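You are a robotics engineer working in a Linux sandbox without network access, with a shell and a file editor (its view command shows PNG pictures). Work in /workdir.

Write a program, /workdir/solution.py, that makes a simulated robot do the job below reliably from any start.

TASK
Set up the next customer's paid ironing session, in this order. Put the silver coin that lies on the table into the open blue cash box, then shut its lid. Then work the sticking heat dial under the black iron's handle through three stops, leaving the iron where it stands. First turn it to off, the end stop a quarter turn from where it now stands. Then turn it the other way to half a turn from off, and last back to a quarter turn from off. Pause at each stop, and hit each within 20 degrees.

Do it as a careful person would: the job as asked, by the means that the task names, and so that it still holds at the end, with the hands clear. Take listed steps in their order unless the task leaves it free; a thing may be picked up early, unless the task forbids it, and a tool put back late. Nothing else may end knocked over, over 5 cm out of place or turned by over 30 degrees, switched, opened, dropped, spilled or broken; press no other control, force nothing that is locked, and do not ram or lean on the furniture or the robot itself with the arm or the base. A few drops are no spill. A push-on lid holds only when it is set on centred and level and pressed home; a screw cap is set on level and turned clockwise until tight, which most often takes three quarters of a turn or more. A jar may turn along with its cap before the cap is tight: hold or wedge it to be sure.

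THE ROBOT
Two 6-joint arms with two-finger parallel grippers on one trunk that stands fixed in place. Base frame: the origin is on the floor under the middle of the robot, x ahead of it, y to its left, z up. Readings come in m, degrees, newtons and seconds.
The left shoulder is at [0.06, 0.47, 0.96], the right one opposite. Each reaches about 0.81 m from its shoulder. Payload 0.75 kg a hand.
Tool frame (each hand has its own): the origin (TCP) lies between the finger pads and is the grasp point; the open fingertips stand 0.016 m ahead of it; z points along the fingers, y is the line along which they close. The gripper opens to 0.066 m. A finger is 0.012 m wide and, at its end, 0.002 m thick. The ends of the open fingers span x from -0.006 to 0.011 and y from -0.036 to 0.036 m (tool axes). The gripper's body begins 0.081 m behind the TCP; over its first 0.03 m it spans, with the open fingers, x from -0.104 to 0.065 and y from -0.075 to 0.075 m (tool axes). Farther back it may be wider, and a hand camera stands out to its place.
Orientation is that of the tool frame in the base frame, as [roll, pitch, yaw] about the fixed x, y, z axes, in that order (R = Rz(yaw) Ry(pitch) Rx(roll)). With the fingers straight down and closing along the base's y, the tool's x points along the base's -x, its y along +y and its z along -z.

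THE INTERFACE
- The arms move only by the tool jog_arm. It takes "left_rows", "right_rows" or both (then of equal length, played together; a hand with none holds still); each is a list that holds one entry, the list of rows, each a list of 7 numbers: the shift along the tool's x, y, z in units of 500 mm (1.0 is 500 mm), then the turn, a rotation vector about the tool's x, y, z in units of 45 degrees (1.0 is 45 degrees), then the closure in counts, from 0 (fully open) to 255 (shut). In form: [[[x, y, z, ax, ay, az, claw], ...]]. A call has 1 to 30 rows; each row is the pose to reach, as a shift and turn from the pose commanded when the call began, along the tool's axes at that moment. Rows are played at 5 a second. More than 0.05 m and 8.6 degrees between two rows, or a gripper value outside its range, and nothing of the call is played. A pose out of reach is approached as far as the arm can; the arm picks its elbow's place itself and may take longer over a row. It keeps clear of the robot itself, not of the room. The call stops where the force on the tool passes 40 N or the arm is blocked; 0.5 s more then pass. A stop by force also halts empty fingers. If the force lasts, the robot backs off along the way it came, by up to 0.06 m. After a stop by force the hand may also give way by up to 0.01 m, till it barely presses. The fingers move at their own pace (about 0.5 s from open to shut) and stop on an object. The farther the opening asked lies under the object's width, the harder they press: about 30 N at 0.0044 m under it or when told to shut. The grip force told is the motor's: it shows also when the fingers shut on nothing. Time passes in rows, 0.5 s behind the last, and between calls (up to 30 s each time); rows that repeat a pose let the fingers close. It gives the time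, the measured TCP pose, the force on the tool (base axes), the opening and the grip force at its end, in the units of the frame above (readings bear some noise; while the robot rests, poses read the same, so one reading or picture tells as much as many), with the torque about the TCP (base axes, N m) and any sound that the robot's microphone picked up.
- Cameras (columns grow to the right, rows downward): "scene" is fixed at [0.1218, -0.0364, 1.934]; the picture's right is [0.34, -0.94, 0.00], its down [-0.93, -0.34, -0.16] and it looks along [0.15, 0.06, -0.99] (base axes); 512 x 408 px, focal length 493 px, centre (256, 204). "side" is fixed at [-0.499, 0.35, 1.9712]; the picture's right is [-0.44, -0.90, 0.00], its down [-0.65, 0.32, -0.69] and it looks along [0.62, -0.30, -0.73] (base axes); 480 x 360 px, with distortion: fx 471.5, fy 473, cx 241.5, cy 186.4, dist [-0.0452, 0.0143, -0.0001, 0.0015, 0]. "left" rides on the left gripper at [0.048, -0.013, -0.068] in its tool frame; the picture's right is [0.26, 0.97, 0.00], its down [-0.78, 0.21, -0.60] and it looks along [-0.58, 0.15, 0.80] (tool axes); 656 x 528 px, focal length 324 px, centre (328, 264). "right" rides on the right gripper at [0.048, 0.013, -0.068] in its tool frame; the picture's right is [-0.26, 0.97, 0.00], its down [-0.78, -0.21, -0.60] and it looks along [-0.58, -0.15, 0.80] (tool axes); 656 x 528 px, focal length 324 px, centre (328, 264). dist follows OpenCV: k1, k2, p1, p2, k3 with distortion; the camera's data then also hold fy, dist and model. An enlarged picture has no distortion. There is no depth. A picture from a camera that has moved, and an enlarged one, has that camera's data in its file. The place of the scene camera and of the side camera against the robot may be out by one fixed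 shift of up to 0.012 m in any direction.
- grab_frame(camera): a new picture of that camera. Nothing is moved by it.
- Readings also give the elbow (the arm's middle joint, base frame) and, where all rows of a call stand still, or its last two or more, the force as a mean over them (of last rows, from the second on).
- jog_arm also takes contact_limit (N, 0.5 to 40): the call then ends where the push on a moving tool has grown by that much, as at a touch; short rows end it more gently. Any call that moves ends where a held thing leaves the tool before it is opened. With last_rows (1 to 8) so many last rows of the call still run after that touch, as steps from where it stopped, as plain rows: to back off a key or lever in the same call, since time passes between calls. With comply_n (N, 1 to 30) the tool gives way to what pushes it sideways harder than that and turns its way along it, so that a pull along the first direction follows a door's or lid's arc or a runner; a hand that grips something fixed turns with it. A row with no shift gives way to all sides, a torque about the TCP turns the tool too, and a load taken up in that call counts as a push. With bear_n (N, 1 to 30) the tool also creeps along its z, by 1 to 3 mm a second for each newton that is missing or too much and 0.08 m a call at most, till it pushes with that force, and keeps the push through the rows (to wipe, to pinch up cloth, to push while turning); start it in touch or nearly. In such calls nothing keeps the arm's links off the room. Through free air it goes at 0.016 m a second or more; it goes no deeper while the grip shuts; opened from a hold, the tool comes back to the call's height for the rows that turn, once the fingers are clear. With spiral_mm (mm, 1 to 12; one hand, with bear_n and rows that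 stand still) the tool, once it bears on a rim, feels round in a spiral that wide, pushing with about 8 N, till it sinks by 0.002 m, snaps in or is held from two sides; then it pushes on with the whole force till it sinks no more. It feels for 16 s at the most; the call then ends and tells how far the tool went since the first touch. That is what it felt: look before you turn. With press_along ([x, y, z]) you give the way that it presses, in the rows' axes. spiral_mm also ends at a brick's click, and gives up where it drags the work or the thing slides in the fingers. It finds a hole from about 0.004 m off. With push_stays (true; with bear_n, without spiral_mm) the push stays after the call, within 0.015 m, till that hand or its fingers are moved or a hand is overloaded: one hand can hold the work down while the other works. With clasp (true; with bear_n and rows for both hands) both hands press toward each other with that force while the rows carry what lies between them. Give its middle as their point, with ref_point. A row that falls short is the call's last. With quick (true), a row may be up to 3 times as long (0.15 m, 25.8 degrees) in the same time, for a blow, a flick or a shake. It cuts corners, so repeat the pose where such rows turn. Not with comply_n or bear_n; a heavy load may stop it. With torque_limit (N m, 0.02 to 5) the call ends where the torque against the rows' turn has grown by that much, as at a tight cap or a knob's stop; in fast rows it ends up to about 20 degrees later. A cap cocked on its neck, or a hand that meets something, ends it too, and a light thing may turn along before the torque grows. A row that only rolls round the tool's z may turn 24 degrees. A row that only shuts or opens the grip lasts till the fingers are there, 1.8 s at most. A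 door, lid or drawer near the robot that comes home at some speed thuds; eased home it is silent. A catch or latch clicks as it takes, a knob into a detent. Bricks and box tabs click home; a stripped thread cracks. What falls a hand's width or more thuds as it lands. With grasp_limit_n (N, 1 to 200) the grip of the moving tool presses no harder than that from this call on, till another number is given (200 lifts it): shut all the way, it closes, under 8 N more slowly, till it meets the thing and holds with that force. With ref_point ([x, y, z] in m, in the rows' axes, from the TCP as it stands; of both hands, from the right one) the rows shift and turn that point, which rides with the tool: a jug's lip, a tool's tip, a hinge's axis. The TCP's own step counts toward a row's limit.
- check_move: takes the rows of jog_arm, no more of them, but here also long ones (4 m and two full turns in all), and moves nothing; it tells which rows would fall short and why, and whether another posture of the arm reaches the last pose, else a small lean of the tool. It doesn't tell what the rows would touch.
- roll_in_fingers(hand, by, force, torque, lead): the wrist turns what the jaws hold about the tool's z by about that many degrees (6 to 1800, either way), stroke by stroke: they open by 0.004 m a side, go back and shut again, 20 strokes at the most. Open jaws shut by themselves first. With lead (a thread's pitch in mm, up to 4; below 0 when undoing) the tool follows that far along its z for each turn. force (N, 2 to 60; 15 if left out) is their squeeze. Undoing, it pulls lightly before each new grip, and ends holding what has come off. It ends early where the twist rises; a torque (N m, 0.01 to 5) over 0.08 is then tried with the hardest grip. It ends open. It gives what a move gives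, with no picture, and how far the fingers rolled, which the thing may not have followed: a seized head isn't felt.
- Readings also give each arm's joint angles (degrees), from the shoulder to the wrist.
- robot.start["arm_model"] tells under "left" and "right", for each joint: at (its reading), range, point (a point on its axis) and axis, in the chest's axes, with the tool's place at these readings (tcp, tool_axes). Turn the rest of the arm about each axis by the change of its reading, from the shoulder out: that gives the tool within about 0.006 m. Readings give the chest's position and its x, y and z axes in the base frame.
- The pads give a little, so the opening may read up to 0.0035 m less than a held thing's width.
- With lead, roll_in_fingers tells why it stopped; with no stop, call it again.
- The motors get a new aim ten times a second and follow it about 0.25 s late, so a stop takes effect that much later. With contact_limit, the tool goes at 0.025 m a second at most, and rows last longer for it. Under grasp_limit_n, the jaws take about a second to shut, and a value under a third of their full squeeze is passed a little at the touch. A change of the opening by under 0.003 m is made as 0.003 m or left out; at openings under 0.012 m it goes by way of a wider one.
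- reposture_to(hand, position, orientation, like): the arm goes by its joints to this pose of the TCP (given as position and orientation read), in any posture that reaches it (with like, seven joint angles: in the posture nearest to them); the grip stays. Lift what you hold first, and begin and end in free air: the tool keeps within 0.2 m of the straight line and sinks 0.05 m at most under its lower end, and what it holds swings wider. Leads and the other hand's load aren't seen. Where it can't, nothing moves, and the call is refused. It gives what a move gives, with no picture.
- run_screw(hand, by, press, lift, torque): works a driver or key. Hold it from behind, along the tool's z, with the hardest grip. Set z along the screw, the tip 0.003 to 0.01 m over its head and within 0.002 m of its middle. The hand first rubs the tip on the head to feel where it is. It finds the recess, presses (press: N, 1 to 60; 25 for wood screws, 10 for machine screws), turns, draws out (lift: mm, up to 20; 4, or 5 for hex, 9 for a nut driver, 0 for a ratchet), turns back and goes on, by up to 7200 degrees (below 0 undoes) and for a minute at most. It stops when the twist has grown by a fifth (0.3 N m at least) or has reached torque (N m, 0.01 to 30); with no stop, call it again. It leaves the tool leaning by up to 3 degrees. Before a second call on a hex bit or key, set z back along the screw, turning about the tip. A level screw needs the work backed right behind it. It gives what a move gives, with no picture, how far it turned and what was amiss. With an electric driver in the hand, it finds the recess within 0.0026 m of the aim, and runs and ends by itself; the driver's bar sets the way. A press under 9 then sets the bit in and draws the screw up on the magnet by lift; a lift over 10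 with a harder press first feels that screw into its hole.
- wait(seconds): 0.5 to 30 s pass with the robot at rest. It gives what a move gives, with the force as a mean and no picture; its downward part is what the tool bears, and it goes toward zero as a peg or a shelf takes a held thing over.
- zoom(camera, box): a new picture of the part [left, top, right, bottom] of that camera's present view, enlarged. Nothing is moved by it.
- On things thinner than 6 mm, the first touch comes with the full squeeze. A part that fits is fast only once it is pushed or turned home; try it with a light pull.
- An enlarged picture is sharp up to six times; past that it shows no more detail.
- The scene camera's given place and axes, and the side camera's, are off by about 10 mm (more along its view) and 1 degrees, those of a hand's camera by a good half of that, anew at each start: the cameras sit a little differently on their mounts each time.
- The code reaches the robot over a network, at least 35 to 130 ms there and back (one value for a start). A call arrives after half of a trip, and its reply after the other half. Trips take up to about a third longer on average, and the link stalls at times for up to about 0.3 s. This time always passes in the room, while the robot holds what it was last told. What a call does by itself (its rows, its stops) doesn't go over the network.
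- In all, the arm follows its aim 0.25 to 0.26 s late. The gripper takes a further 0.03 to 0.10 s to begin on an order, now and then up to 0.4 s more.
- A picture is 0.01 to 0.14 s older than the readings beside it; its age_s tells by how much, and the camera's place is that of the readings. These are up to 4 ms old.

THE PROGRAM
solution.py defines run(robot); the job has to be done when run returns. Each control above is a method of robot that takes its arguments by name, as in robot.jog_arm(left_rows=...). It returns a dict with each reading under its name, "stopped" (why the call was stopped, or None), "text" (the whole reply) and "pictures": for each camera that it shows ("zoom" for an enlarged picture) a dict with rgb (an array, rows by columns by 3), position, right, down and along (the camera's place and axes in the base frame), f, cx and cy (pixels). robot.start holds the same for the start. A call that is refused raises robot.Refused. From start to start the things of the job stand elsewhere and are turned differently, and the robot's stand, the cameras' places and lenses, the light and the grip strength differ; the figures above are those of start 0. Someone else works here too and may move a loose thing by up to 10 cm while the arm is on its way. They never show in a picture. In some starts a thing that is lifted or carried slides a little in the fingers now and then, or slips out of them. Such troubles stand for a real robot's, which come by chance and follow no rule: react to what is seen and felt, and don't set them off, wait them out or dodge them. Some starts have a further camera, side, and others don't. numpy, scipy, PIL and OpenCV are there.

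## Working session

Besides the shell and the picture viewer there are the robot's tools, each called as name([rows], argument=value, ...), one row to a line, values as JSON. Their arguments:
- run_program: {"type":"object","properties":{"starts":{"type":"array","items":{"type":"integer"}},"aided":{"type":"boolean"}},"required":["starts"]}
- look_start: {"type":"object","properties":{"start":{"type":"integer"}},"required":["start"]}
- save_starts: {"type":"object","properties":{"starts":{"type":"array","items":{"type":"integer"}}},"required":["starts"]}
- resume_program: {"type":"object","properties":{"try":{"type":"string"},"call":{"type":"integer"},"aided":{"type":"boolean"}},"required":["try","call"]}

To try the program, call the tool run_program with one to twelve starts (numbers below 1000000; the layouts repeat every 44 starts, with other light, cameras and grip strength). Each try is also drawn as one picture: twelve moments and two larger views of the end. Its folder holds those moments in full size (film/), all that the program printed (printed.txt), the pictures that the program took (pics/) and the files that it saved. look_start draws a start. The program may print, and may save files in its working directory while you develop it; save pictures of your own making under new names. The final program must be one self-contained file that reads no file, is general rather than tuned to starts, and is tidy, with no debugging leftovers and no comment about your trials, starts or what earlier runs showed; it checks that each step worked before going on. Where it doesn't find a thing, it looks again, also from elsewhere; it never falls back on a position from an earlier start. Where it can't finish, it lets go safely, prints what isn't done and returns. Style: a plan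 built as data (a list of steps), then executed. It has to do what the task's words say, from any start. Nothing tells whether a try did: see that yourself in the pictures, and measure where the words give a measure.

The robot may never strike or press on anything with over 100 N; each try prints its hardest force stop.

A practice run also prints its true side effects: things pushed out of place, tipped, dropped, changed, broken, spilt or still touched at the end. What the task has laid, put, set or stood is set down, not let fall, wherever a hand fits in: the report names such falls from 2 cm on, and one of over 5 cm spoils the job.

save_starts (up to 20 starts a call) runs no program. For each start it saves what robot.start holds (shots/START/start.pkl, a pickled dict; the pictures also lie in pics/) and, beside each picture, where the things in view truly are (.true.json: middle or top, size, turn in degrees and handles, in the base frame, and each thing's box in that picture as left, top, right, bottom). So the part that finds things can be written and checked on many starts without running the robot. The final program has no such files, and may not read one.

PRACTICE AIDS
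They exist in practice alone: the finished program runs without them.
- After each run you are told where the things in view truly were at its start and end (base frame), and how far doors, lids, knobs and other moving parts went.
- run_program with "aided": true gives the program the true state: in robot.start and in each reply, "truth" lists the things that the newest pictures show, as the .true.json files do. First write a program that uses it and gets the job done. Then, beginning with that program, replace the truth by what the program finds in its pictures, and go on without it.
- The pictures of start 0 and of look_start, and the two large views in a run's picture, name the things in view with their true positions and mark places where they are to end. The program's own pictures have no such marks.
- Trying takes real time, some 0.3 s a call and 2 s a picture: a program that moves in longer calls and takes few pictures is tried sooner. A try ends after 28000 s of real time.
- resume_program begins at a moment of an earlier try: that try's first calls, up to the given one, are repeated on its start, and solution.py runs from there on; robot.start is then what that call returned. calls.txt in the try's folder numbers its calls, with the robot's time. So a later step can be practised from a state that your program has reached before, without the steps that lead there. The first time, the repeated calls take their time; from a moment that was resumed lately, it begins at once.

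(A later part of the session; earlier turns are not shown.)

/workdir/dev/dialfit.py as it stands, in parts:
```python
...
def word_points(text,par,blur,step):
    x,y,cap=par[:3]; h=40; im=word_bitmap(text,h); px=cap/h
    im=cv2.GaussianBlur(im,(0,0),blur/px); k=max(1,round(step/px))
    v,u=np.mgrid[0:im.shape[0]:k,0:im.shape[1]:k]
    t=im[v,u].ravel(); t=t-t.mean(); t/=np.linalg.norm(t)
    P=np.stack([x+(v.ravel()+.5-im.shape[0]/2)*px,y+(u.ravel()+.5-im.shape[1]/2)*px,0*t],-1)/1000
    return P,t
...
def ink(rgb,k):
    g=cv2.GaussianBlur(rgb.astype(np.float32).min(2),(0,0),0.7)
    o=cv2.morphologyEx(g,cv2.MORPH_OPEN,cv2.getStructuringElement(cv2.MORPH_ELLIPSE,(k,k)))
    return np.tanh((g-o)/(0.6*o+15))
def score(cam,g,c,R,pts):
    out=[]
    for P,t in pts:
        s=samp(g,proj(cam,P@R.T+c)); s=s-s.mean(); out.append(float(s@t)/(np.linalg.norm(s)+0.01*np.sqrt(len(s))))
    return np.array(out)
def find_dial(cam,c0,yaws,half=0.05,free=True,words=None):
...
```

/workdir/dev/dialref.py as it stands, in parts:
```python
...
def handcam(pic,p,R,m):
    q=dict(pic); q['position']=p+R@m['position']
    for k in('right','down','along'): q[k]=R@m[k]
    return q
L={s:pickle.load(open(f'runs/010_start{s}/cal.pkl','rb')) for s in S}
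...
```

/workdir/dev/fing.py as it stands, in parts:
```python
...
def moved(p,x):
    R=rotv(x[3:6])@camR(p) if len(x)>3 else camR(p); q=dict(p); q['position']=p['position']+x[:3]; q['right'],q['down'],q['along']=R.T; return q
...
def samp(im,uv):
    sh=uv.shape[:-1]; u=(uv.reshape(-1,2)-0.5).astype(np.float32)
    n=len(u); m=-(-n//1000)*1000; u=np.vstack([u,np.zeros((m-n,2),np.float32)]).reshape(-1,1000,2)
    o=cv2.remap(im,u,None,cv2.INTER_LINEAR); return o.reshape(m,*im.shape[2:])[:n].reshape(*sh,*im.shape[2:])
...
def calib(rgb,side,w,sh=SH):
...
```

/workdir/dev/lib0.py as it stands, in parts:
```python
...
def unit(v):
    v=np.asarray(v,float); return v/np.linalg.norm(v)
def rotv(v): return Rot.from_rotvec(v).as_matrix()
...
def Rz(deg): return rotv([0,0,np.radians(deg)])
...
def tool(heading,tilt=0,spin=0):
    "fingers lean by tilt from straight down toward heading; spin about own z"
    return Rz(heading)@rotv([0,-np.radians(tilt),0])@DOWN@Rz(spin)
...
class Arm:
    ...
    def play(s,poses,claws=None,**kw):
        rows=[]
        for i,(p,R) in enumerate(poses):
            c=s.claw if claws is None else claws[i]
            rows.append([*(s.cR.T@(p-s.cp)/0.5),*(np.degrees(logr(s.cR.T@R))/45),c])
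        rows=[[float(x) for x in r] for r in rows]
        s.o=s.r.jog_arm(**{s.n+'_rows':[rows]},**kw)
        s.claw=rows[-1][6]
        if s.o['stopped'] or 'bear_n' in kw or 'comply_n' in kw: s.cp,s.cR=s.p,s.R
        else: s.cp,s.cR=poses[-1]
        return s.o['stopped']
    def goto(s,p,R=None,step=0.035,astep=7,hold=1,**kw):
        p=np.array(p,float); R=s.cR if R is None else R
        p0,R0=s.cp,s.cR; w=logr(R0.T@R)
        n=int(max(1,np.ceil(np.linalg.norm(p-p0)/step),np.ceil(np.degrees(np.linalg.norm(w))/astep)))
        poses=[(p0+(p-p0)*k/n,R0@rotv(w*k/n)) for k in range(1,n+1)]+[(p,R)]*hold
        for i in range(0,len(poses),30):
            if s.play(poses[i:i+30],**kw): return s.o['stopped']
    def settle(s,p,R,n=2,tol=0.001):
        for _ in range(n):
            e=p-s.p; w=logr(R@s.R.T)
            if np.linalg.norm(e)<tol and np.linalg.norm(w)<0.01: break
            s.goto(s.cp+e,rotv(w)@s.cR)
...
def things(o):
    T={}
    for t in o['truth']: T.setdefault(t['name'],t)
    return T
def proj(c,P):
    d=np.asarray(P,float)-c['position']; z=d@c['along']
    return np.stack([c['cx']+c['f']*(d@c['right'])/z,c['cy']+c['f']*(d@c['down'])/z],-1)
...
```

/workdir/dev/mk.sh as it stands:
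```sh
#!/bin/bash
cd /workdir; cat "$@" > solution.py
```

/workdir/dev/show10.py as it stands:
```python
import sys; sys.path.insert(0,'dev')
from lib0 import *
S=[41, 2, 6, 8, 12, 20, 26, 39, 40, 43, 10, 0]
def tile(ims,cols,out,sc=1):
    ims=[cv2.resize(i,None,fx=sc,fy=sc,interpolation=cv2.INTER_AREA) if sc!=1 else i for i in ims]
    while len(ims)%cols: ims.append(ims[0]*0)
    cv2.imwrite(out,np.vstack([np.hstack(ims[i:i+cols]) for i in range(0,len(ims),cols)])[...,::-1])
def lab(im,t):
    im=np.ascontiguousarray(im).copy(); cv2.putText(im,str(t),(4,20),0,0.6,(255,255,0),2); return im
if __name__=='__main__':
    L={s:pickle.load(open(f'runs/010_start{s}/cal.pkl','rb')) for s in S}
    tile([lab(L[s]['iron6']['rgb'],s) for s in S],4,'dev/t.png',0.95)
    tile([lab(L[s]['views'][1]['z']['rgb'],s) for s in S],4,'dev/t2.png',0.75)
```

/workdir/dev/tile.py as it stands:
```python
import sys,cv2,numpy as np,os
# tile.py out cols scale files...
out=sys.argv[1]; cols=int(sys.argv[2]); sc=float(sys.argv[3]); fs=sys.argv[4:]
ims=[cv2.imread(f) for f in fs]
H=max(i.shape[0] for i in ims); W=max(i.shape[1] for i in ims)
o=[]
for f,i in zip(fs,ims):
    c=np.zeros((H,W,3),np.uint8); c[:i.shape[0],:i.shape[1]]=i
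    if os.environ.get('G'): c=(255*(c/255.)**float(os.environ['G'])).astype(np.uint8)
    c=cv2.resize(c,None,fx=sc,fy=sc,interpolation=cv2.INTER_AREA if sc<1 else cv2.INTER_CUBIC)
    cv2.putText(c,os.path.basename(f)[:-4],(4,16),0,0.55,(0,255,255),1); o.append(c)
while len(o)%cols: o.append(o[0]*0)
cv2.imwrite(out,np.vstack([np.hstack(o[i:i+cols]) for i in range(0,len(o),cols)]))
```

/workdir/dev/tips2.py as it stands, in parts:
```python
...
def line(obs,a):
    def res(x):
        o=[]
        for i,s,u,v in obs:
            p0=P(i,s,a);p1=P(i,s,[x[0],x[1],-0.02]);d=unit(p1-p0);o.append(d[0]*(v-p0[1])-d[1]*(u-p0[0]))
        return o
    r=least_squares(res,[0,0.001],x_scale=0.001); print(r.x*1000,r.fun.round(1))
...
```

View /workdir/dev/t.png

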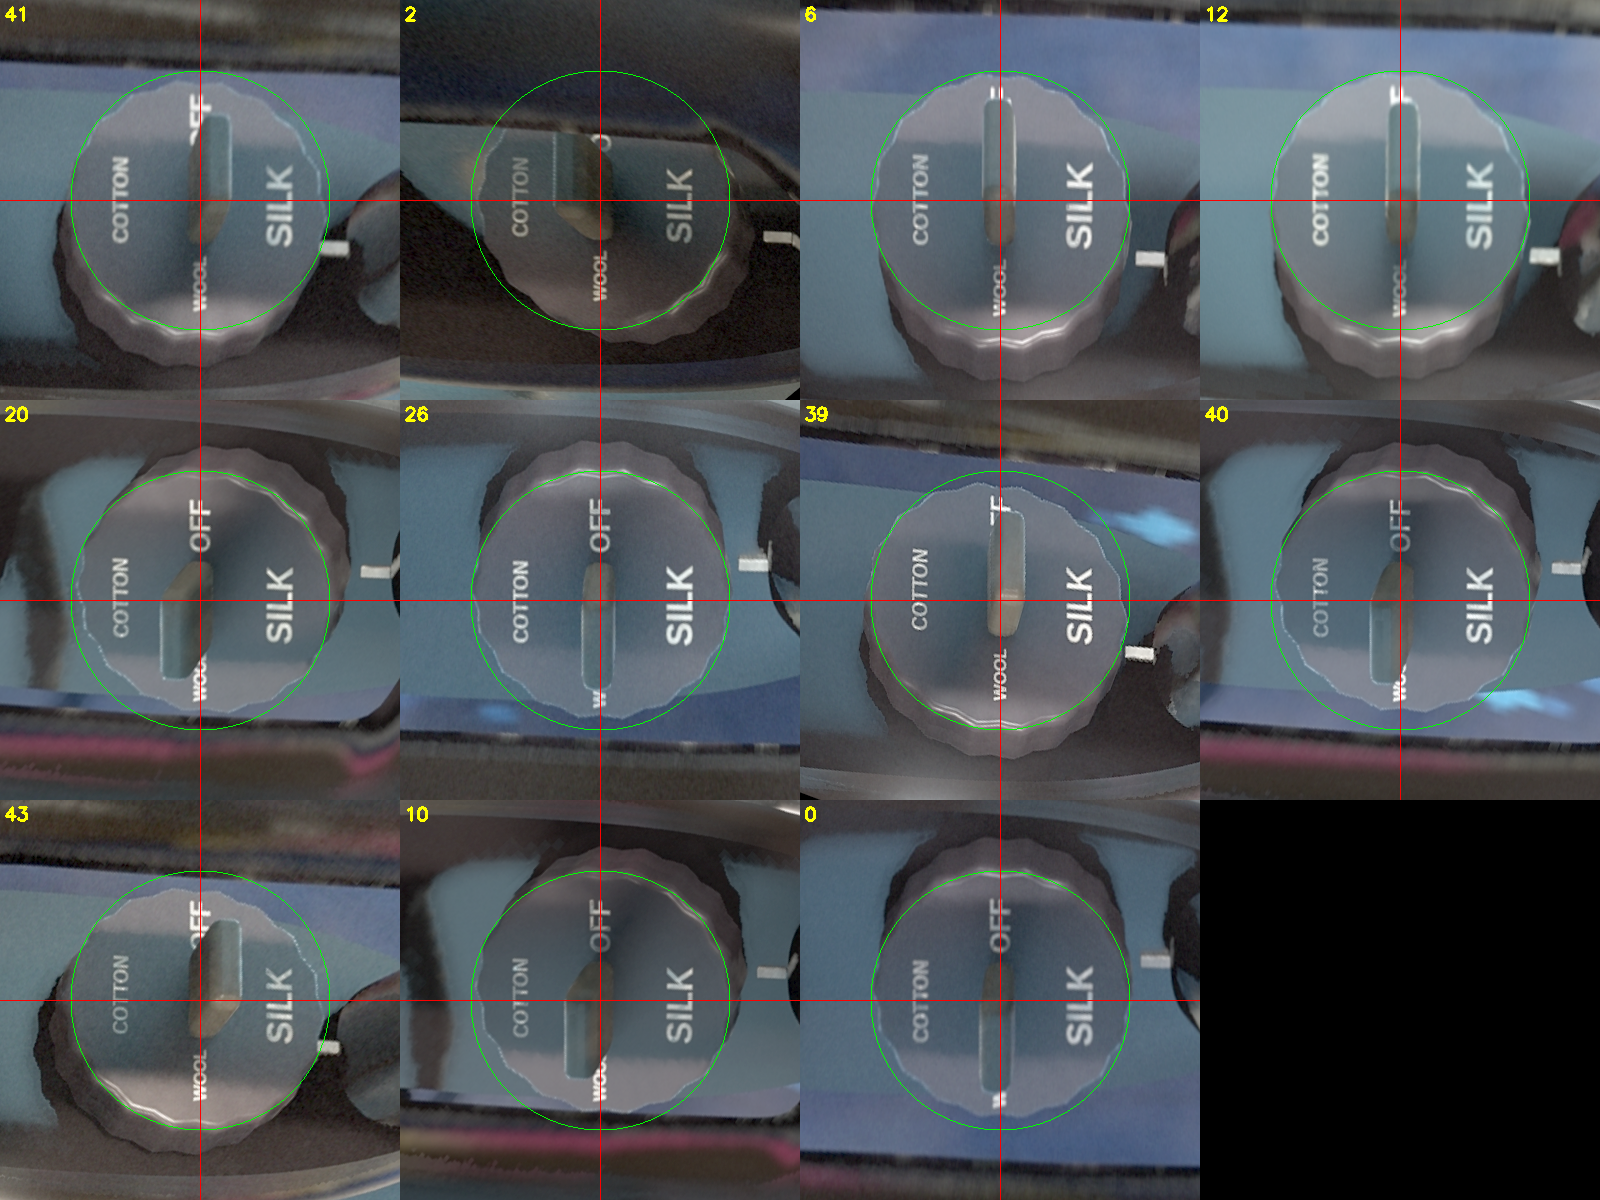

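```bash
cd /workdir; cat > dev/s.py <<'E'
import sys; sys.path.insert(0,'dev')
from dialfit import *
fits=pickle.load(open('dev/fits.pkl','rb'))
fits=[list(f) for f in fits if f[0] not in (2,8)]
W={'SILK':[15.9,0,5.0],'COTTON':[-15.9,0,2.95],'OFF':[0,15.9,3.95],'WOOL':[0,-15.9,2.5]}
def refit(f,W):
    s,k,cam,c,R,gb=f; a=np.degrees(np.arctan2(R[1,0],R[0,0])); best=None
    pxmm=cam['f']/np.linalg.norm(c-cam['position'])/1000; g=ink(cam['rgb'],int(pxmm)*2+1)
    d=unit(c-cam['position']); e1=unit(np.cross(d,[0,0,1])); B=np.array([e1*0.0005,np.cross(d,e1)*0.0005,d*0.004])
    pose=lambda x:(c+x[:3]@B,rotv([x[4]*0.03,x[5]*0.03,0])@Rz(a+2*x[3]))
    x=np.zeros(6)
    for blur in (0.6,0.3,0.15):
        pts=[word_points(w,p,blur,max(blur,0.25)) for w,p in W.items()]; gb=cv2.GaussianBlur(g,(0,0),blur*pxmm*0.8)
        r=minimize(lambda x:-(np.maximum(score(cam,gb,*pose(x),pts),0)**2).sum()+0.01*(x[4]**2+x[5]**2),x,method='Nelder-Mead',options=dict(initial_simplex=x+np.vstack([np.zeros(6),np.eye(6)])*blur*2,xatol=0.02,fatol=1e-4,maxfev=500)); x=r.x
    f[3],f[4]=pose(x); f[5]=gb; return r.fun
for it in range(5):
    sc=[refit(f,W) for f in fits]; print(np.mean(sc))
    for w in W:
        def c(v):
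            pts=[word_points(w,v,0.15,0.2)]
            return -sum(max(0,score(f[2],f[5],f[3],f[4],pts)[0])**2 for f in fits)
        x=np.array(W[w]); r=minimize(c,x,method='Nelder-Mead',options=dict(initial_simplex=x+np.vstack([np.zeros(3),np.diag([.3,.5,.1])]),xatol=0.02,maxfev=80)); W[w]=list(r.x.round(2))
    print({k:[float(x) for x in v] for k,v in W.items()})
for f,x in zip(fits,sc):
    T=L[f[0]]['T']; D=np.array(T["iron's heat dial"]['centre'])+[0,0,.004]; d=unit(D-f[2]['position'])
    print(f[0],f[1],round(x,2),np.degrees(f[4][:2,2]).round(1),round(np.degrees(np.arctan2(f[4][1,0],f[4][0,0]))-T['iron']['yaw'],1),((f[3]-D)*1000).round(1),round((f[3]-D)@d*1000,1),round(np.linalg.norm(D-f[2]['position']),3))
ims=[]
for s,k,cam,c,R,gb in fits:
    if k!=1: continue
    a=np.arange(-0.04,0.04,0.0002)+.0001; X,Y=np.meshgrid(a,-a); P=np.stack([X,Y,0*X],-1)@R.T+c
    im=samp(cam['rgb'],proj(cam,P)); im=(255*(im/255.)**0.6).astype(np.uint8)
    cv2.circle(im,(200,200),130,(0,255,0),1); cv2.line(im,(0,200),(400,200),(255,0,0),1); cv2.line(im,(200,0),(200,400),(255,0,0),1)
    ims.append(lab(im,s))
tile(ims,5,'dev/t.png',0.8); pickle.dump(fits,open('dev/fits2.pkl','wb'))
E
python dev/s.py
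```

```text
-2.077036481287731
{'SILK': [15.88, -0.02, 4.97], 'COTTON': [-15.9, -0.04, 2.79], 'OFF': [-0.0, 16.04, 3.98], 'WOOL': [0.0, -15.96, 2.48]}
-2.2449572271069465
{'SILK': [15.86, -0.03, 4.97], 'COTTON': [-15.89, -0.04, 2.79], 'OFF': [-0.0, 16.09, 3.98], 'WOOL': [0.0, -15.97, 2.48]}
-2.2500838464846837
{'SILK': [15.84, -0.03, 4.98], 'COTTON': [-15.87, -0.04, 2.79], 'OFF': [-0.0, 16.11, 3.98], 'WOOL': [-0.0, -15.99, 2.48]}
-2.257184621466835
{'SILK': [15.82, -0.03, 4.98], 'COTTON': [-15.86, -0.04, 2.8], 'OFF': [-0.01, 16.13, 3.99], 'WOOL': [-0.0, -16.0, 2.48]}
-2.2600657934318
{'SILK': [15.8, -0.03, 4.99], 'COTTON': [-15.85, -0.03, 2.8], 'OFF': [-0.02, 16.14, 3.99], 'WOOL': [-0.01, -16.02, 2.48]}
41 0 -1.92 [ 0.1 -0.9] -0.1 [ 0.3  3.3 -0.2] 0.2 0.261
41 1 -2.34 [ 0.1 -0.8] -0.2 [ 0.3  1.6 -0.3] 0.3 0.192
41 2 -2.16 [ 0.1 -0.7] -0.3 [-0.3  0.2 -0.4] -0.1 0.149
6 0 -1.99 [0.9 0.8] -2.8 [  1.  -11.1  -1.5] 2.3 0.263
6 1 -2.16 [0.8 0.2] -2.7 [ 1.4 -7.2 -1.3] 2.3 0.191
6 2 -2.04 [ 0.7 -0.8] -2.4 [ 1.5 -4.3 -1.2] 2.2 0.15
12 0 -1.81 [ 0.6 -0.7] -3.4 [-0.6 -6.2 -0.2] 0.1 0.255
12 1 -1.98 [ 0.4 -1.4] -3.4 [ 0.  -3.7 -0.2] 0.4 0.186
12 2 -1.66 [ 0.1 -2.2] -3.5 [ 0.6 -3.  -0.3] 0.9 0.142
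20 0 -2.19 [ 0.  -1.4] 2.7 [ 1.3 10.8 -0.6] 0.8 0.276
20 1 -2.8 [-0.  -0.9] 2.4 [ 1.1  5.1 -0.2] 0.7 0.206
20 2 -2.62 [-0.   0.1] 2.0 [ 1.2 -0.  -0.2] 1.1 0.161
26 0 -2.13 [0.1 1.6] 0.3 [ 3.  -3.3  1.1] 1.4 0.261
26 1 -2.45 [-0.3  1.5] 0.5 [ 2.4 -1.6  0.9] 1.2 0.192
26 2 -2.1 [-0.7  1.5] 0.5 [2.4 0.5 1.4] 1.4 0.148
39 0 -2.27 [ 3.6 -3.8] -2.2 [-8.5  3.1 -6. ] -1.2 0.27
39 1 -2.46 [ 3.3 -3.8] -2.9 [-5.3 -3.1 -5.5] 0.1 0.2
39 2 -2.42 [ 2.9 -3.5] -3.9 [ -2.5 -12.5  -7.3] 2.5 0.16
40 0 -2.28 [0.2 1.8] -1.5 [ 2.4 -5.8 -1. ] 2.6 0.265
40 1 -2.64 [0.2 1.3] -1.3 [ 1.9 -1.9 -0.6] 1.9 0.195
40 2 -2.43 [0.1 0.6] -0.8 [ 2.   1.8 -0.2] 1.7 0.151
43 0 -2.14 [ 2.7 -2.3] 1.1 [ -4.1  -2.3 -14.1] 7.6 0.271
43 1 -2.75 [ 2.8 -2.3] 0.5 [ -0.   -8.2 -12.5] 8.5 0.2
43 2 -2.31 [ 2.3 -1.7] -3.4 [ 17.8 -13.6 -12.3] 22.5 0.159
10 0 -2.23 [-0.5  1.5] 2.1 [3.1 3.2 0.2] 1.8 0.27
10 1 -2.76 [-0.5  1.8] 2.2 [2.  2.6 0.4] 1.0 0.2
10 2 -2.59 [-0.6  2.1] 2.3 [0.8 4.4 1. ] -0.2 0.156
0 0 -2.13 [2.4 1.2] -0.8 [-3.2 -8.3 -5.7] 2.6 0.264
0 1 -2.27 [2.3 1.2] -1.0 [-1.  -7.6 -4.5] 2.9 0.194
0 2 -1.78 [1.7 1.5] -2.0 [  3.3 -10.9  -4.8] 6.2 0.15
```

View /workdir/dev/t.png

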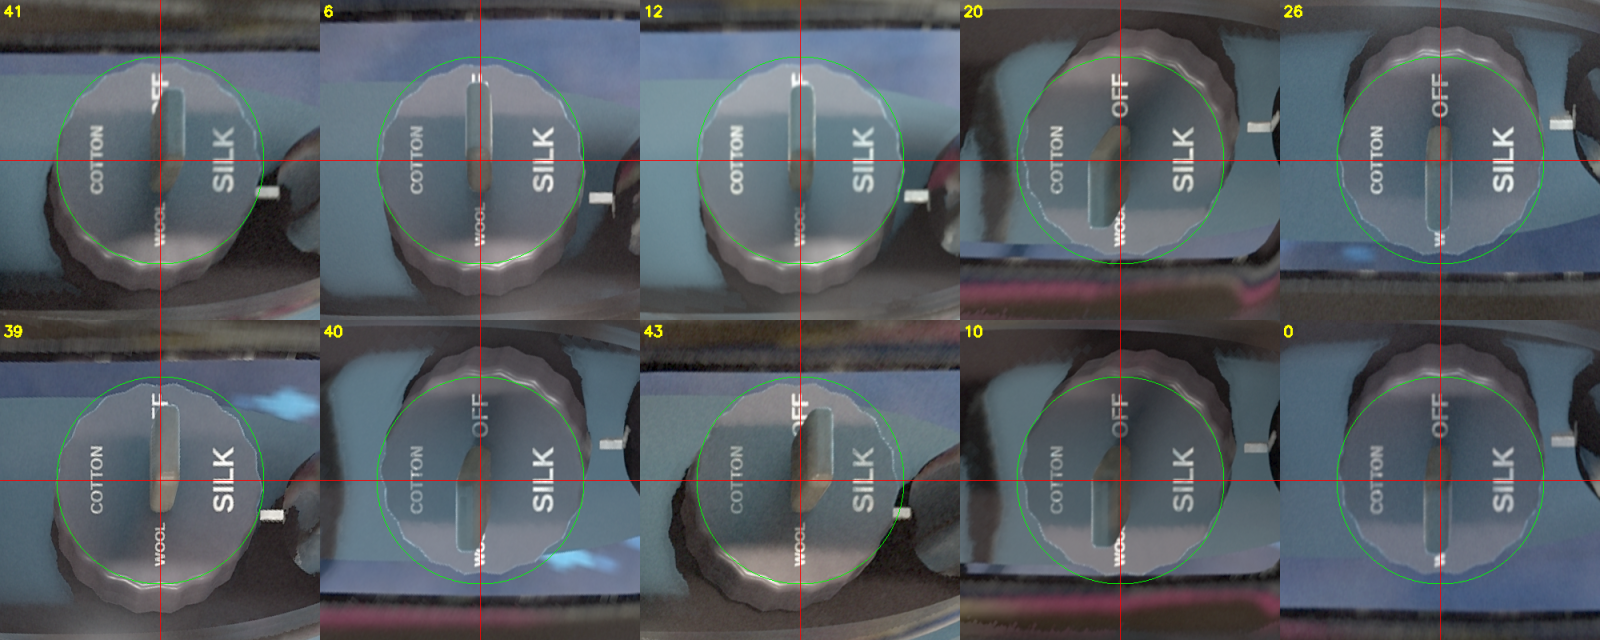

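```bash
cd /workdir; cat > dev/lib1.py <<'E'
from scipy.optimize import least_squares, minimize
def mount(side):
    s=1 if side=='right' else -1
    al=unit([-0.5767,-0.153*s,0.8025]); r=unit([-0.2564*s,0.9666,0]); r=unit(r-al*(r@al))
    return dict(position=np.array([0.048,0.013*s,-0.068]),right=r,down=np.cross(al,r),along=al,f=323.8,cx=328.,cy=264.)
E
sed -n '/^def camR/,/^if __name__/p' dev/fing.py | grep -v '^if __name__' >> dev/lib1.py
sed -n '/^def plane/,/^L=/p' dev/dialref.py | grep -v '^L=' >> dev/lib1.py
sed -n '/^GL=/,/^if __name__/p' dev/dialfit.py | grep -v '^if __name__' | sed "s/^WORDS=.*/WORDS={'SILK':[15.9,0,5.0],'COTTON':[-15.9,0,2.8],'OFF':[0,16.0,4.0],'WOOL':[0,-15.9,2.48]}/" >> dev/lib1.py
sed -i "s/if s.o\['stopped'\] or 'bear_n' in kw/if s.o['stopped'] or 'out of reach' in s.o['text'] or 'bear_n' in kw/" dev/lib0.py
cat > dev/e5.py <<'E'
TIP=np.array([0.008,0,0.016]); UP=np.array([0,0,1.])
def yaw_of(R): return np.degrees(np.arctan2(R[1,0],R[0,0]))
def run(robot):
    T=things(robot.start); D=np.array(T["iron's heat dial"]['centre'])+[0,0,.004]
    a=Arm(robot,'right')
    m=moved(mount('right'),calib(robot.start['pictures']['right']['rgb'],'right',a.w)[0])
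    a.goto([D[0]-0.17,D[1],1.02],tool(0,0)); a.goto(D+[-0.13,0,0.13],tool(0,0))
    def look(D):
        o=robot.grab_frame(camera='right'); pic=o['pictures']['right']; a.o.update({k:v for k,v in o.items() if k.startswith('right')})
        c=handcam(pic,a.p,a.R,m); u,v=proj(c,D); r=c['f']*0.06/np.linalg.norm(D-c['position'])
        z=robot.zoom(camera='right',box=[int(u-r),int(v-r*.8),int(u+r),int(v+r*.8)])['pictures']['zoom']
        f,c,R,sc,_=find_dial(handcam(z,a.p,a.R,m),D,np.arange(0,360,5),half=0.045)
        o=robot.wait(seconds=0.5); t=things(o) if 'truth' in o else {}
        print('look',round(f,2),c,'n',np.degrees(R[:2,2]).round(1),'yaw',round(yaw_of(R),1),'true',t.get("iron's heat dial",{}).get('now'),t.get("iron's heat dial",{}).get('centre'))
        return c,R
    D,Rd=look(D); iy=yaw_of(Rd); h=min(((iy+s+180)%360-180 for s in (90,-90)),key=lambda x:abs(x-20))
    R=tool(h,45); H=Rz(h)
    def tipto(P,n=0,**kw):
        p=P-R@TIP; a.goto(p,R,**kw)
        if n: a.settle(p,R,n)
    a.claw=255
    for k,(a0,a1,N) in enumerate(((45,-45,5),(-45,45,10),(-45,45,15))):
        tipto(D+H@[-0.045,0,0.045],1)
        D,Rd=look(D); tip=a.p+a.R@TIP
        fix=rotv(np.cross(Rd[:,2],UP)); D=tip+fix@(D-tip)
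        arc=lambda t,z=0:D+H@Rz(t)@[-0.019,0,z]
        tipto(arc(a0,0.008)+H@[-0.02,0,0.005]); tipto(arc(a0,0.006),2)
        def rep(tag):
            e=H.T@(a.p+a.R@TIP-D); print(tag,'r %.1f th %.0f z %.1f'%(np.hypot(*e[:2])*1e3,np.degrees(np.arctan2(-e[1],-e[0])),e[2]*1e3),'F',(H.T@a.F).round(1),a.o['stopped'],a.o['t'])
        rep('pre')
        kw=dict(bear_n=N,press_along=[float(x) for x in a.cR.T@-UP])
        a.play([(a.cp,a.cR)]*8,**kw); rep('down'); print(a.o['text'][:300] if k==0 else '')
        robot.grab_frame(camera='right')
        p0=a.cp.copy(); cR=a.cR
        a.play([(p0+arc(t)-arc(a0),cR) for t in list(np.linspace(a0,a1,13)[1:])+[a1]*2],**kw); rep('arc')
        robot.grab_frame(camera='right')
        a.goto(a.cp+[0,0,0.012]+H@[-0.004,0,0]); rep('up')
        tipto(arc(a1,0.012)+H@[-0.02,0,0.005])
    tipto(D+H@[-0.045,0,0.045],1); look(D)
E
dev/mk.sh dev/lib0.py dev/lib1.py dev/e5.py
```

```text
(no output)
```

run_program(starts=[26], aided=true)

```text
start 26: the program ran to its end; ended at 58 s after 54 calls; force stops 0; side effects: none; picture: runs/011_start26/film.png
truly, at the start (base frame, m): coin middle [0.292, 0.035, 0.781], turned 87.0 degrees; cash box middle [0.399, 0.224, 0.806], turned 95.0 degrees; cash box lid middle [0.27, 0.212, 0.914], turned to 105.0 degrees (shut 0.0, open 105.0); iron's heat dial middle [0.545, -0.135, 0.832], turned to 90.0 degrees (shut 0.0, open 270.0); coin middle [0.399, 0.166, 0.785], turned 104.0 degrees
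truly, at the end (base frame, m): coin middle [0.292, 0.035, 0.781], turned 87.0 degrees; cash box middle [0.399, 0.224, 0.806], turned 95.0 degrees; cash box lid middle [0.27, 0.212, 0.914], turned to 105.0 degrees (shut 0.0, open 105.0); iron's heat dial middle [0.582, -0.144, 0.832], turned to 0.0 degrees (shut 0.0, open 270.0); iron middle [0.582, -0.129, 0.834], turned 90.0 degrees; coin middle [0.399, 0.166, 0.785], turned 104.0 degrees; maroon wrap middle [0.856, 0.092, 0.846], its own corners [[0.743, 0.265, 0.841], [0.742, -0.095, 0.842], [0.747, -0.089, 0.847], [0.747, 0.263, 0.846]], 29% lying open; green scarf middle [0.851, 0.095, 0.833], its own corners [[0.737, 0.266, 0.829], [0.736, -0.08, 0.83], [0.741, -0.077, 0.832], [0.742, 0.264, 0.832]], 28% lying open
truly, parts that move: cash box lid turns from 0 (shut) to 105 (open) degrees: 105 at the start, 105 to 105 on the way, 105 at the end; iron's heat dial turns from 0 (shut) to 270 (open) degrees: 90 at the start, -0 to 91.3 on the way, 0 at the end
look -2.36 [ 0.5493 -0.1376  0.8365] n [-0.9  1.3] yaw 88.4 true 90.0 [0.545, -0.135, 0.832]
look -2.28 [ 0.5501 -0.1344  0.8394] n [-1.6  1.1] yaw 88.5 true 90.0 [0.545, -0.135, 0.832]
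pre r 19.3 th 43 z 5.5 F [-9.4 -8.2  3.2] None 14.0
down r 15.2 th 46 z -0.0 F [-7.9 -4.3 10.5] None 16.2
t: 16.2
left_position: [0.3355, 0.3571, 1.1116]
left_orientation: [179.8, -0.5, -179.9]
left_force: [-0.7, 0.2, -0.4]
left_mean force: [-1.46, 0.25, -0.6]
left_wrist_torque: [0.01, -0.07, 0.05]
left_grip_width: 0.066
left_gripper_force: 0.0
left_joint angles: [22.3, -10.6, 0.0, 91.9, 0.0, 99.3, 22.3
arc r 17.9 th -57 z 0.3 F [-10.5 -11.7   9.6] None 19.7
up r 17.2 th -50 z 0.0 F [10.1  7.9  0.6] None 20.8
look -2.88 [ 0.5533 -0.129   0.8389] n [-1.4  1. ] yaw 34.8 true 36.4 [0.549, -0.13, 0.832]
pre r 14.8 th -44 z 2.0 F [-4.2 -5.3  0.7] None 29.5
down r 17.3 th -67 z 0.5 F [-4.3 -1.  14.9] None 31.7

arc r 8.2 th 14 z 0.4 F [ 0.5  7.8 14.3] None 35.2
up r 11.7 th 40 z 0.6 F [9.  8.9 6.7] None 36.3
look -2.97 [ 0.5425 -0.1377  0.8383] n [-1.5  0.9] yaw 10.2 true 11.3 [0.538, -0.138, 0.832]
pre r 15.8 th -42 z -2.4 F [-6.4 -8.2 -1.7] None 45.4
down r 23.8 th -66 z -9.1 F [-5.9  0.8 13.7] None 47.6

arc r 13.4 th 19 z -48.4 F [-4.9  3.  10.8] None 51.1
up r 19.6 th 32 z -54.6 F [10.1 12.  -3.8] None 52.2
look -0.53 [ 0.5506 -0.1213  0.8443] n [-2.6 -4.9] yaw 2.4 true 0.0 [0.582, -0.144, 0.832]
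```

View /workdir/runs/011_start26/film.png

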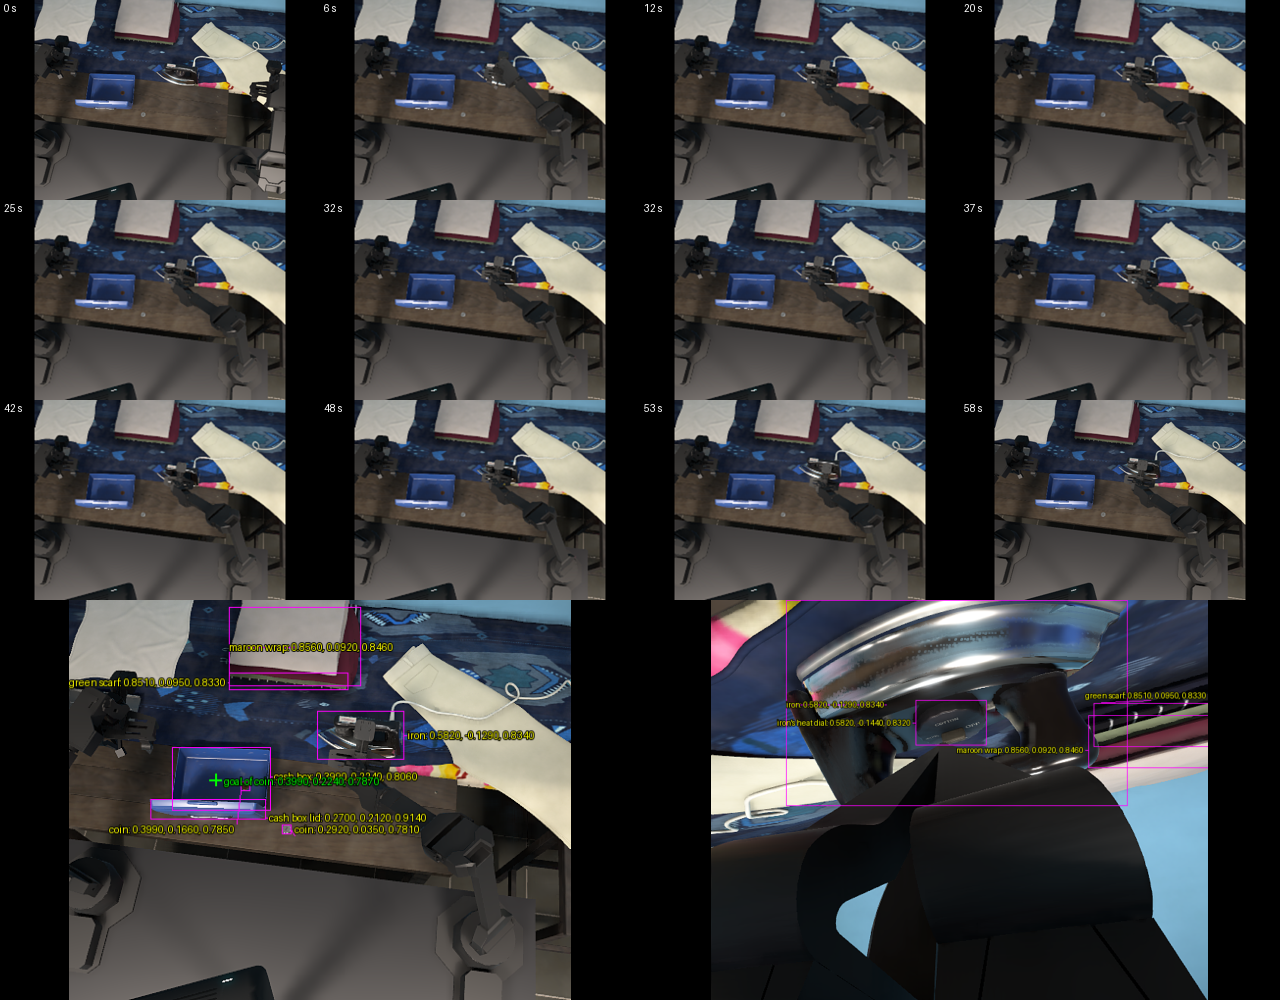

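```bash
cd /workdir; ls runs/011_start26/pics/*.png; cat runs/011_start26/calls.txt | cut -c1-150; G=0.7 python dev/tile.py dev/t.png 4 0.7 $(ls runs/011_start26/pics/*right*.png | head -12)
```

```text
runs/011_start26/pics/000_left.png
runs/011_start26/pics/000_right.png
runs/011_start26/pics/000_scene.png
runs/011_start26/pics/000_side.png
runs/011_start26/pics/003_right.png
runs/011_start26/pics/004_zoom.png
runs/011_start26/pics/009_right.png
runs/011_start26/pics/010_zoom.png
runs/011_start26/pics/017_right.png
runs/011_start26/pics/020_right.png
runs/011_start26/pics/025_right.png
runs/011_start26/pics/026_zoom.png
runs/011_start26/pics/035_right.png
runs/011_start26/pics/037_right.png
runs/011_start26/pics/043_right.png
runs/011_start26/pics/044_zoom.png
runs/011_start26/pics/053_right.png
runs/011_start26/pics/055_right.png
runs/011_start26/pics/061_right.png
runs/011_start26/pics/062_zoom.png
1 3.3 s jog_arm
2 4.5 s jog_arm
3 4.5 s grab_frame
4 4.7 s zoom
5 6.2 s wait
6 8.4 s jog_arm
7 9.4 s jog_arm
8 9.4 s grab_frame
9 9.5 s zoom
10 11.1 s wait
11 12.1 s jog_arm
12 13.0 s jog_arm
13 14.0 s jog_arm
14 16.2 s jog_arm
15 16.3 s grab_frame
16 19.7 s jog_arm
17 19.8 s grab_frame
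18 20.8 s jog_arm
19 21.7 s jog_arm
20 22.7 s jog_arm
21 23.7 s jog_arm
22 23.8 s grab_frame
23 23.9 s zoom
24 25.4 s wait
25 26.6 s jog_arm
26 27.6 s jog_arm
27 28.5 s jog_arm
28 29.5 s jog_arm
29 31.7 s jog_arm
30 31.8 s grab_frame
31 35.2 s jog_arm
32 35.3 s grab_frame
33 36.3 s jog_arm
34 37.3 s jog_arm
35 38.2 s jog_arm
36 39.4 s jog_arm
37 39.5 s grab_frame
38 39.6 s zoom
39 41.1 s wait
40 42.5 s jog_arm
41 43.5 s jog_arm
42 44.5 s jog_arm
43 45.4 s jog_arm
44 47.6 s jog_arm
45 47.7 s grab_frame
46 51.1 s jog_arm
47 51.2 s grab_frame
48 52.2 s jog_arm
49 53.4 s jog_arm
50 54.4 s jog_arm
51 55.5 s jog_arm
52 55.6 s grab_frame
53 55.7 s zoom
54 57.5 s wait
```

View /workdir/dev/t.png

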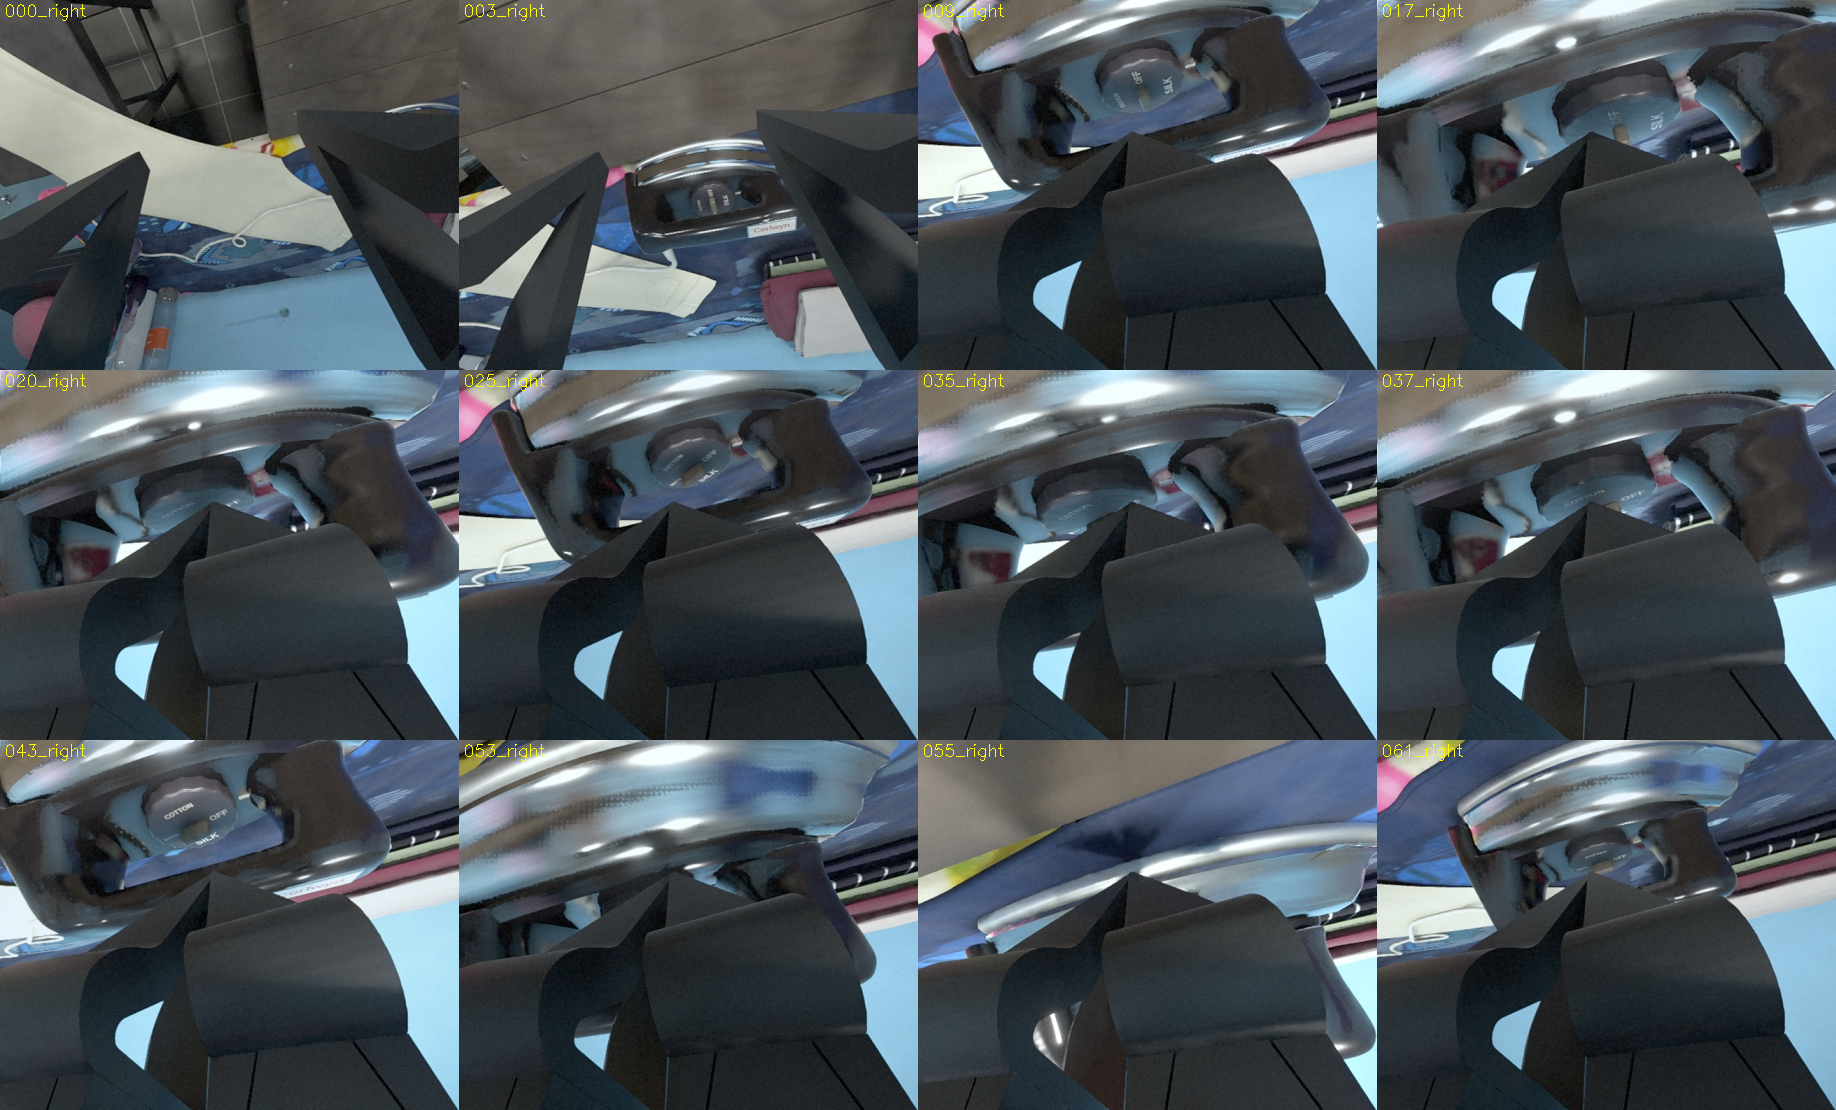

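```bash
cd /workdir; cat > dev/e6.py <<'E'
def run(robot):
    log=[]; rng=np.random.default_rng(0)
    a=Arm(robot,'right')
    def rec(tag): log.append(dict(tag=tag,cp=a.cp.copy(),cR=a.cR.copy(),o={k:v for k,v in a.o.items() if k.startswith('right') or k in('t','text')}))
    rec('start')
    for base,R in (([0.45,-0.3,1.0],tool(0,45)),([0.33,-0.15,0.88],tool(50,0))):
        base=np.array(base); a.goto(base,R,hold=3); rec('go')
        for ax in range(3):
            for d in (2,4,6,9,12,20,18,16,14,11,8,0,-10,0):
                e=np.zeros(3); e[ax]=d/1000; a.goto(base+e,R,hold=2); rec(f'ax{ax} {d}')
        for i in range(14):
            a.goto(base+rng.normal(size=3)*0.02,rotv(rng.normal(size=3)*0.1)@R,hold=2); rec('rnd')
        a.goto(base,R)
    pickle.dump(dict(log=log,model=robot.start['arm_model'],chest=robot.start['chest position']),open('log.pkl','wb'))
E
dev/mk.sh dev/lib0.py dev/e6.py
```

```text
(no output)
```

run_program(starts=[26,3,9])

```text
start 26: the program ran to its end; ended at 148 s after 116 calls; force stops 0; side effects: none; picture: runs/012_start26/film.png
truly, at the start (base frame, m): coin middle [0.292, 0.035, 0.781], turned 87.0 degrees; cash box middle [0.399, 0.224, 0.806], turned 95.0 degrees; cash box lid middle [0.27, 0.212, 0.914], turned to 105.0 degrees (shut 0.0, open 105.0); iron's heat dial middle [0.545, -0.135, 0.832], turned to 90.0 degrees (shut 0.0, open 270.0); coin middle [0.399, 0.166, 0.785], turned 104.0 degrees
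truly, at the end (base frame, m): coin middle [0.292, 0.035, 0.781], turned 87.0 degrees; cash box middle [0.399, 0.224, 0.806], turned 95.0 degrees; cash box lid middle [0.27, 0.212, 0.914], turned to 105.0 degrees (shut 0.0, open 105.0); iron's heat dial middle [0.545, -0.135, 0.832], turned to 90.0 degrees (shut 0.0, open 270.0); iron middle [0.545, -0.12, 0.834], turned 88.0 degrees; coin middle [0.399, 0.166, 0.785], turned 104.0 degrees
truly, parts that move: cash box lid turns from 0 (shut) to 105 (open) degrees: 105 at the start, 105 to 105 on the way, 105 at the end; iron's heat dial turns from 0 (shut) to 270 (open) degrees: 90 at the start, 90 to 90 on the way, 90 at the end

start 3: the program ran to its end; ended at 144 s after 116 calls; force stops 0; side effects: none; picture: runs/012_start3/film.png
truly, at the start (base frame, m): coin middle [0.477, 0.046, 0.781], turned 158.0 degrees; cash box middle [0.343, 0.347, 0.806], turned -105.0 degrees; cash box lid middle [0.469, 0.314, 0.914], turned to 105.0 degrees (shut 0.0, open 105.0); iron's heat dial middle [0.564, -0.297, 0.832], turned to 90.0 degrees (shut 0.0, open 270.0); coin middle [0.363, 0.401, 0.785], turned -96.0 degrees; iron rest middle [0.56, 0.6, 0.793], turned -90.0 degrees
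truly, at the end (base frame, m): coin middle [0.477, 0.046, 0.781], turned 158.0 degrees; cash box middle [0.343, 0.347, 0.806], turned -105.0 degrees; cash box lid middle [0.469, 0.314, 0.914], turned to 105.0 degrees (shut 0.0, open 105.0); iron's heat dial middle [0.564, -0.297, 0.832], turned to 90.0 degrees (shut 0.0, open 270.0); iron middle [0.563, -0.282, 0.834], turned 95.0 degrees; coin middle [0.363, 0.401, 0.785], turned -96.0 degrees; iron rest middle [0.56, 0.6, 0.793], turned -90.0 degrees
truly, parts that move: cash box lid turns from 0 (shut) to 105 (open) degrees: 105 at the start, 105 to 105 on the way, 105 at the end; iron's heat dial turns from 0 (shut) to 270 (open) degrees: 90 at the start, 90 to 90 on the way, 90 at the end

start 9: the program ran to its end; ended at 150 s after 116 calls; force stops 0; side effects: none; picture: runs/012_start9/film.png
truly, at the start (base frame, m): coin middle [0.466, -0.04, 0.781], turned 12.0 degrees; cash box middle [0.36, 0.21, 0.806], turned 81.0 degrees; cash box lid middle [0.232, 0.23, 0.914], turned to 105.0 degrees (shut 0.0, open 105.0); iron's heat dial middle [0.62, -0.336, 0.832], turned to 90.0 degrees (shut 0.0, open 270.0); coin middle [0.346, 0.154, 0.785], turned 91.0 degrees
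truly, at the end (base frame, m): coin middle [0.466, -0.04, 0.781], turned 12.0 degrees; cash box middle [0.36, 0.21, 0.806], turned 81.0 degrees; cash box lid middle [0.232, 0.23, 0.914], turned to 105.0 degrees (shut 0.0, open 105.0); iron's heat dial middle [0.62, -0.336, 0.832], turned to 90.0 degrees (shut 0.0, open 270.0); coin middle [0.346, 0.154, 0.785], turned 91.0 degrees; iron middle [0.626, -0.323, 0.834], turned 64.0 degrees
truly, parts that move: cash box lid turns from 0 (shut) to 105 (open) degrees: 105 at the start, 105 to 105 on the way, 105 at the end; iron's heat dial turns from 0 (shut) to 270 (open) degrees: 90 at the start, 90 to 90 on the way, 90 at the end
```

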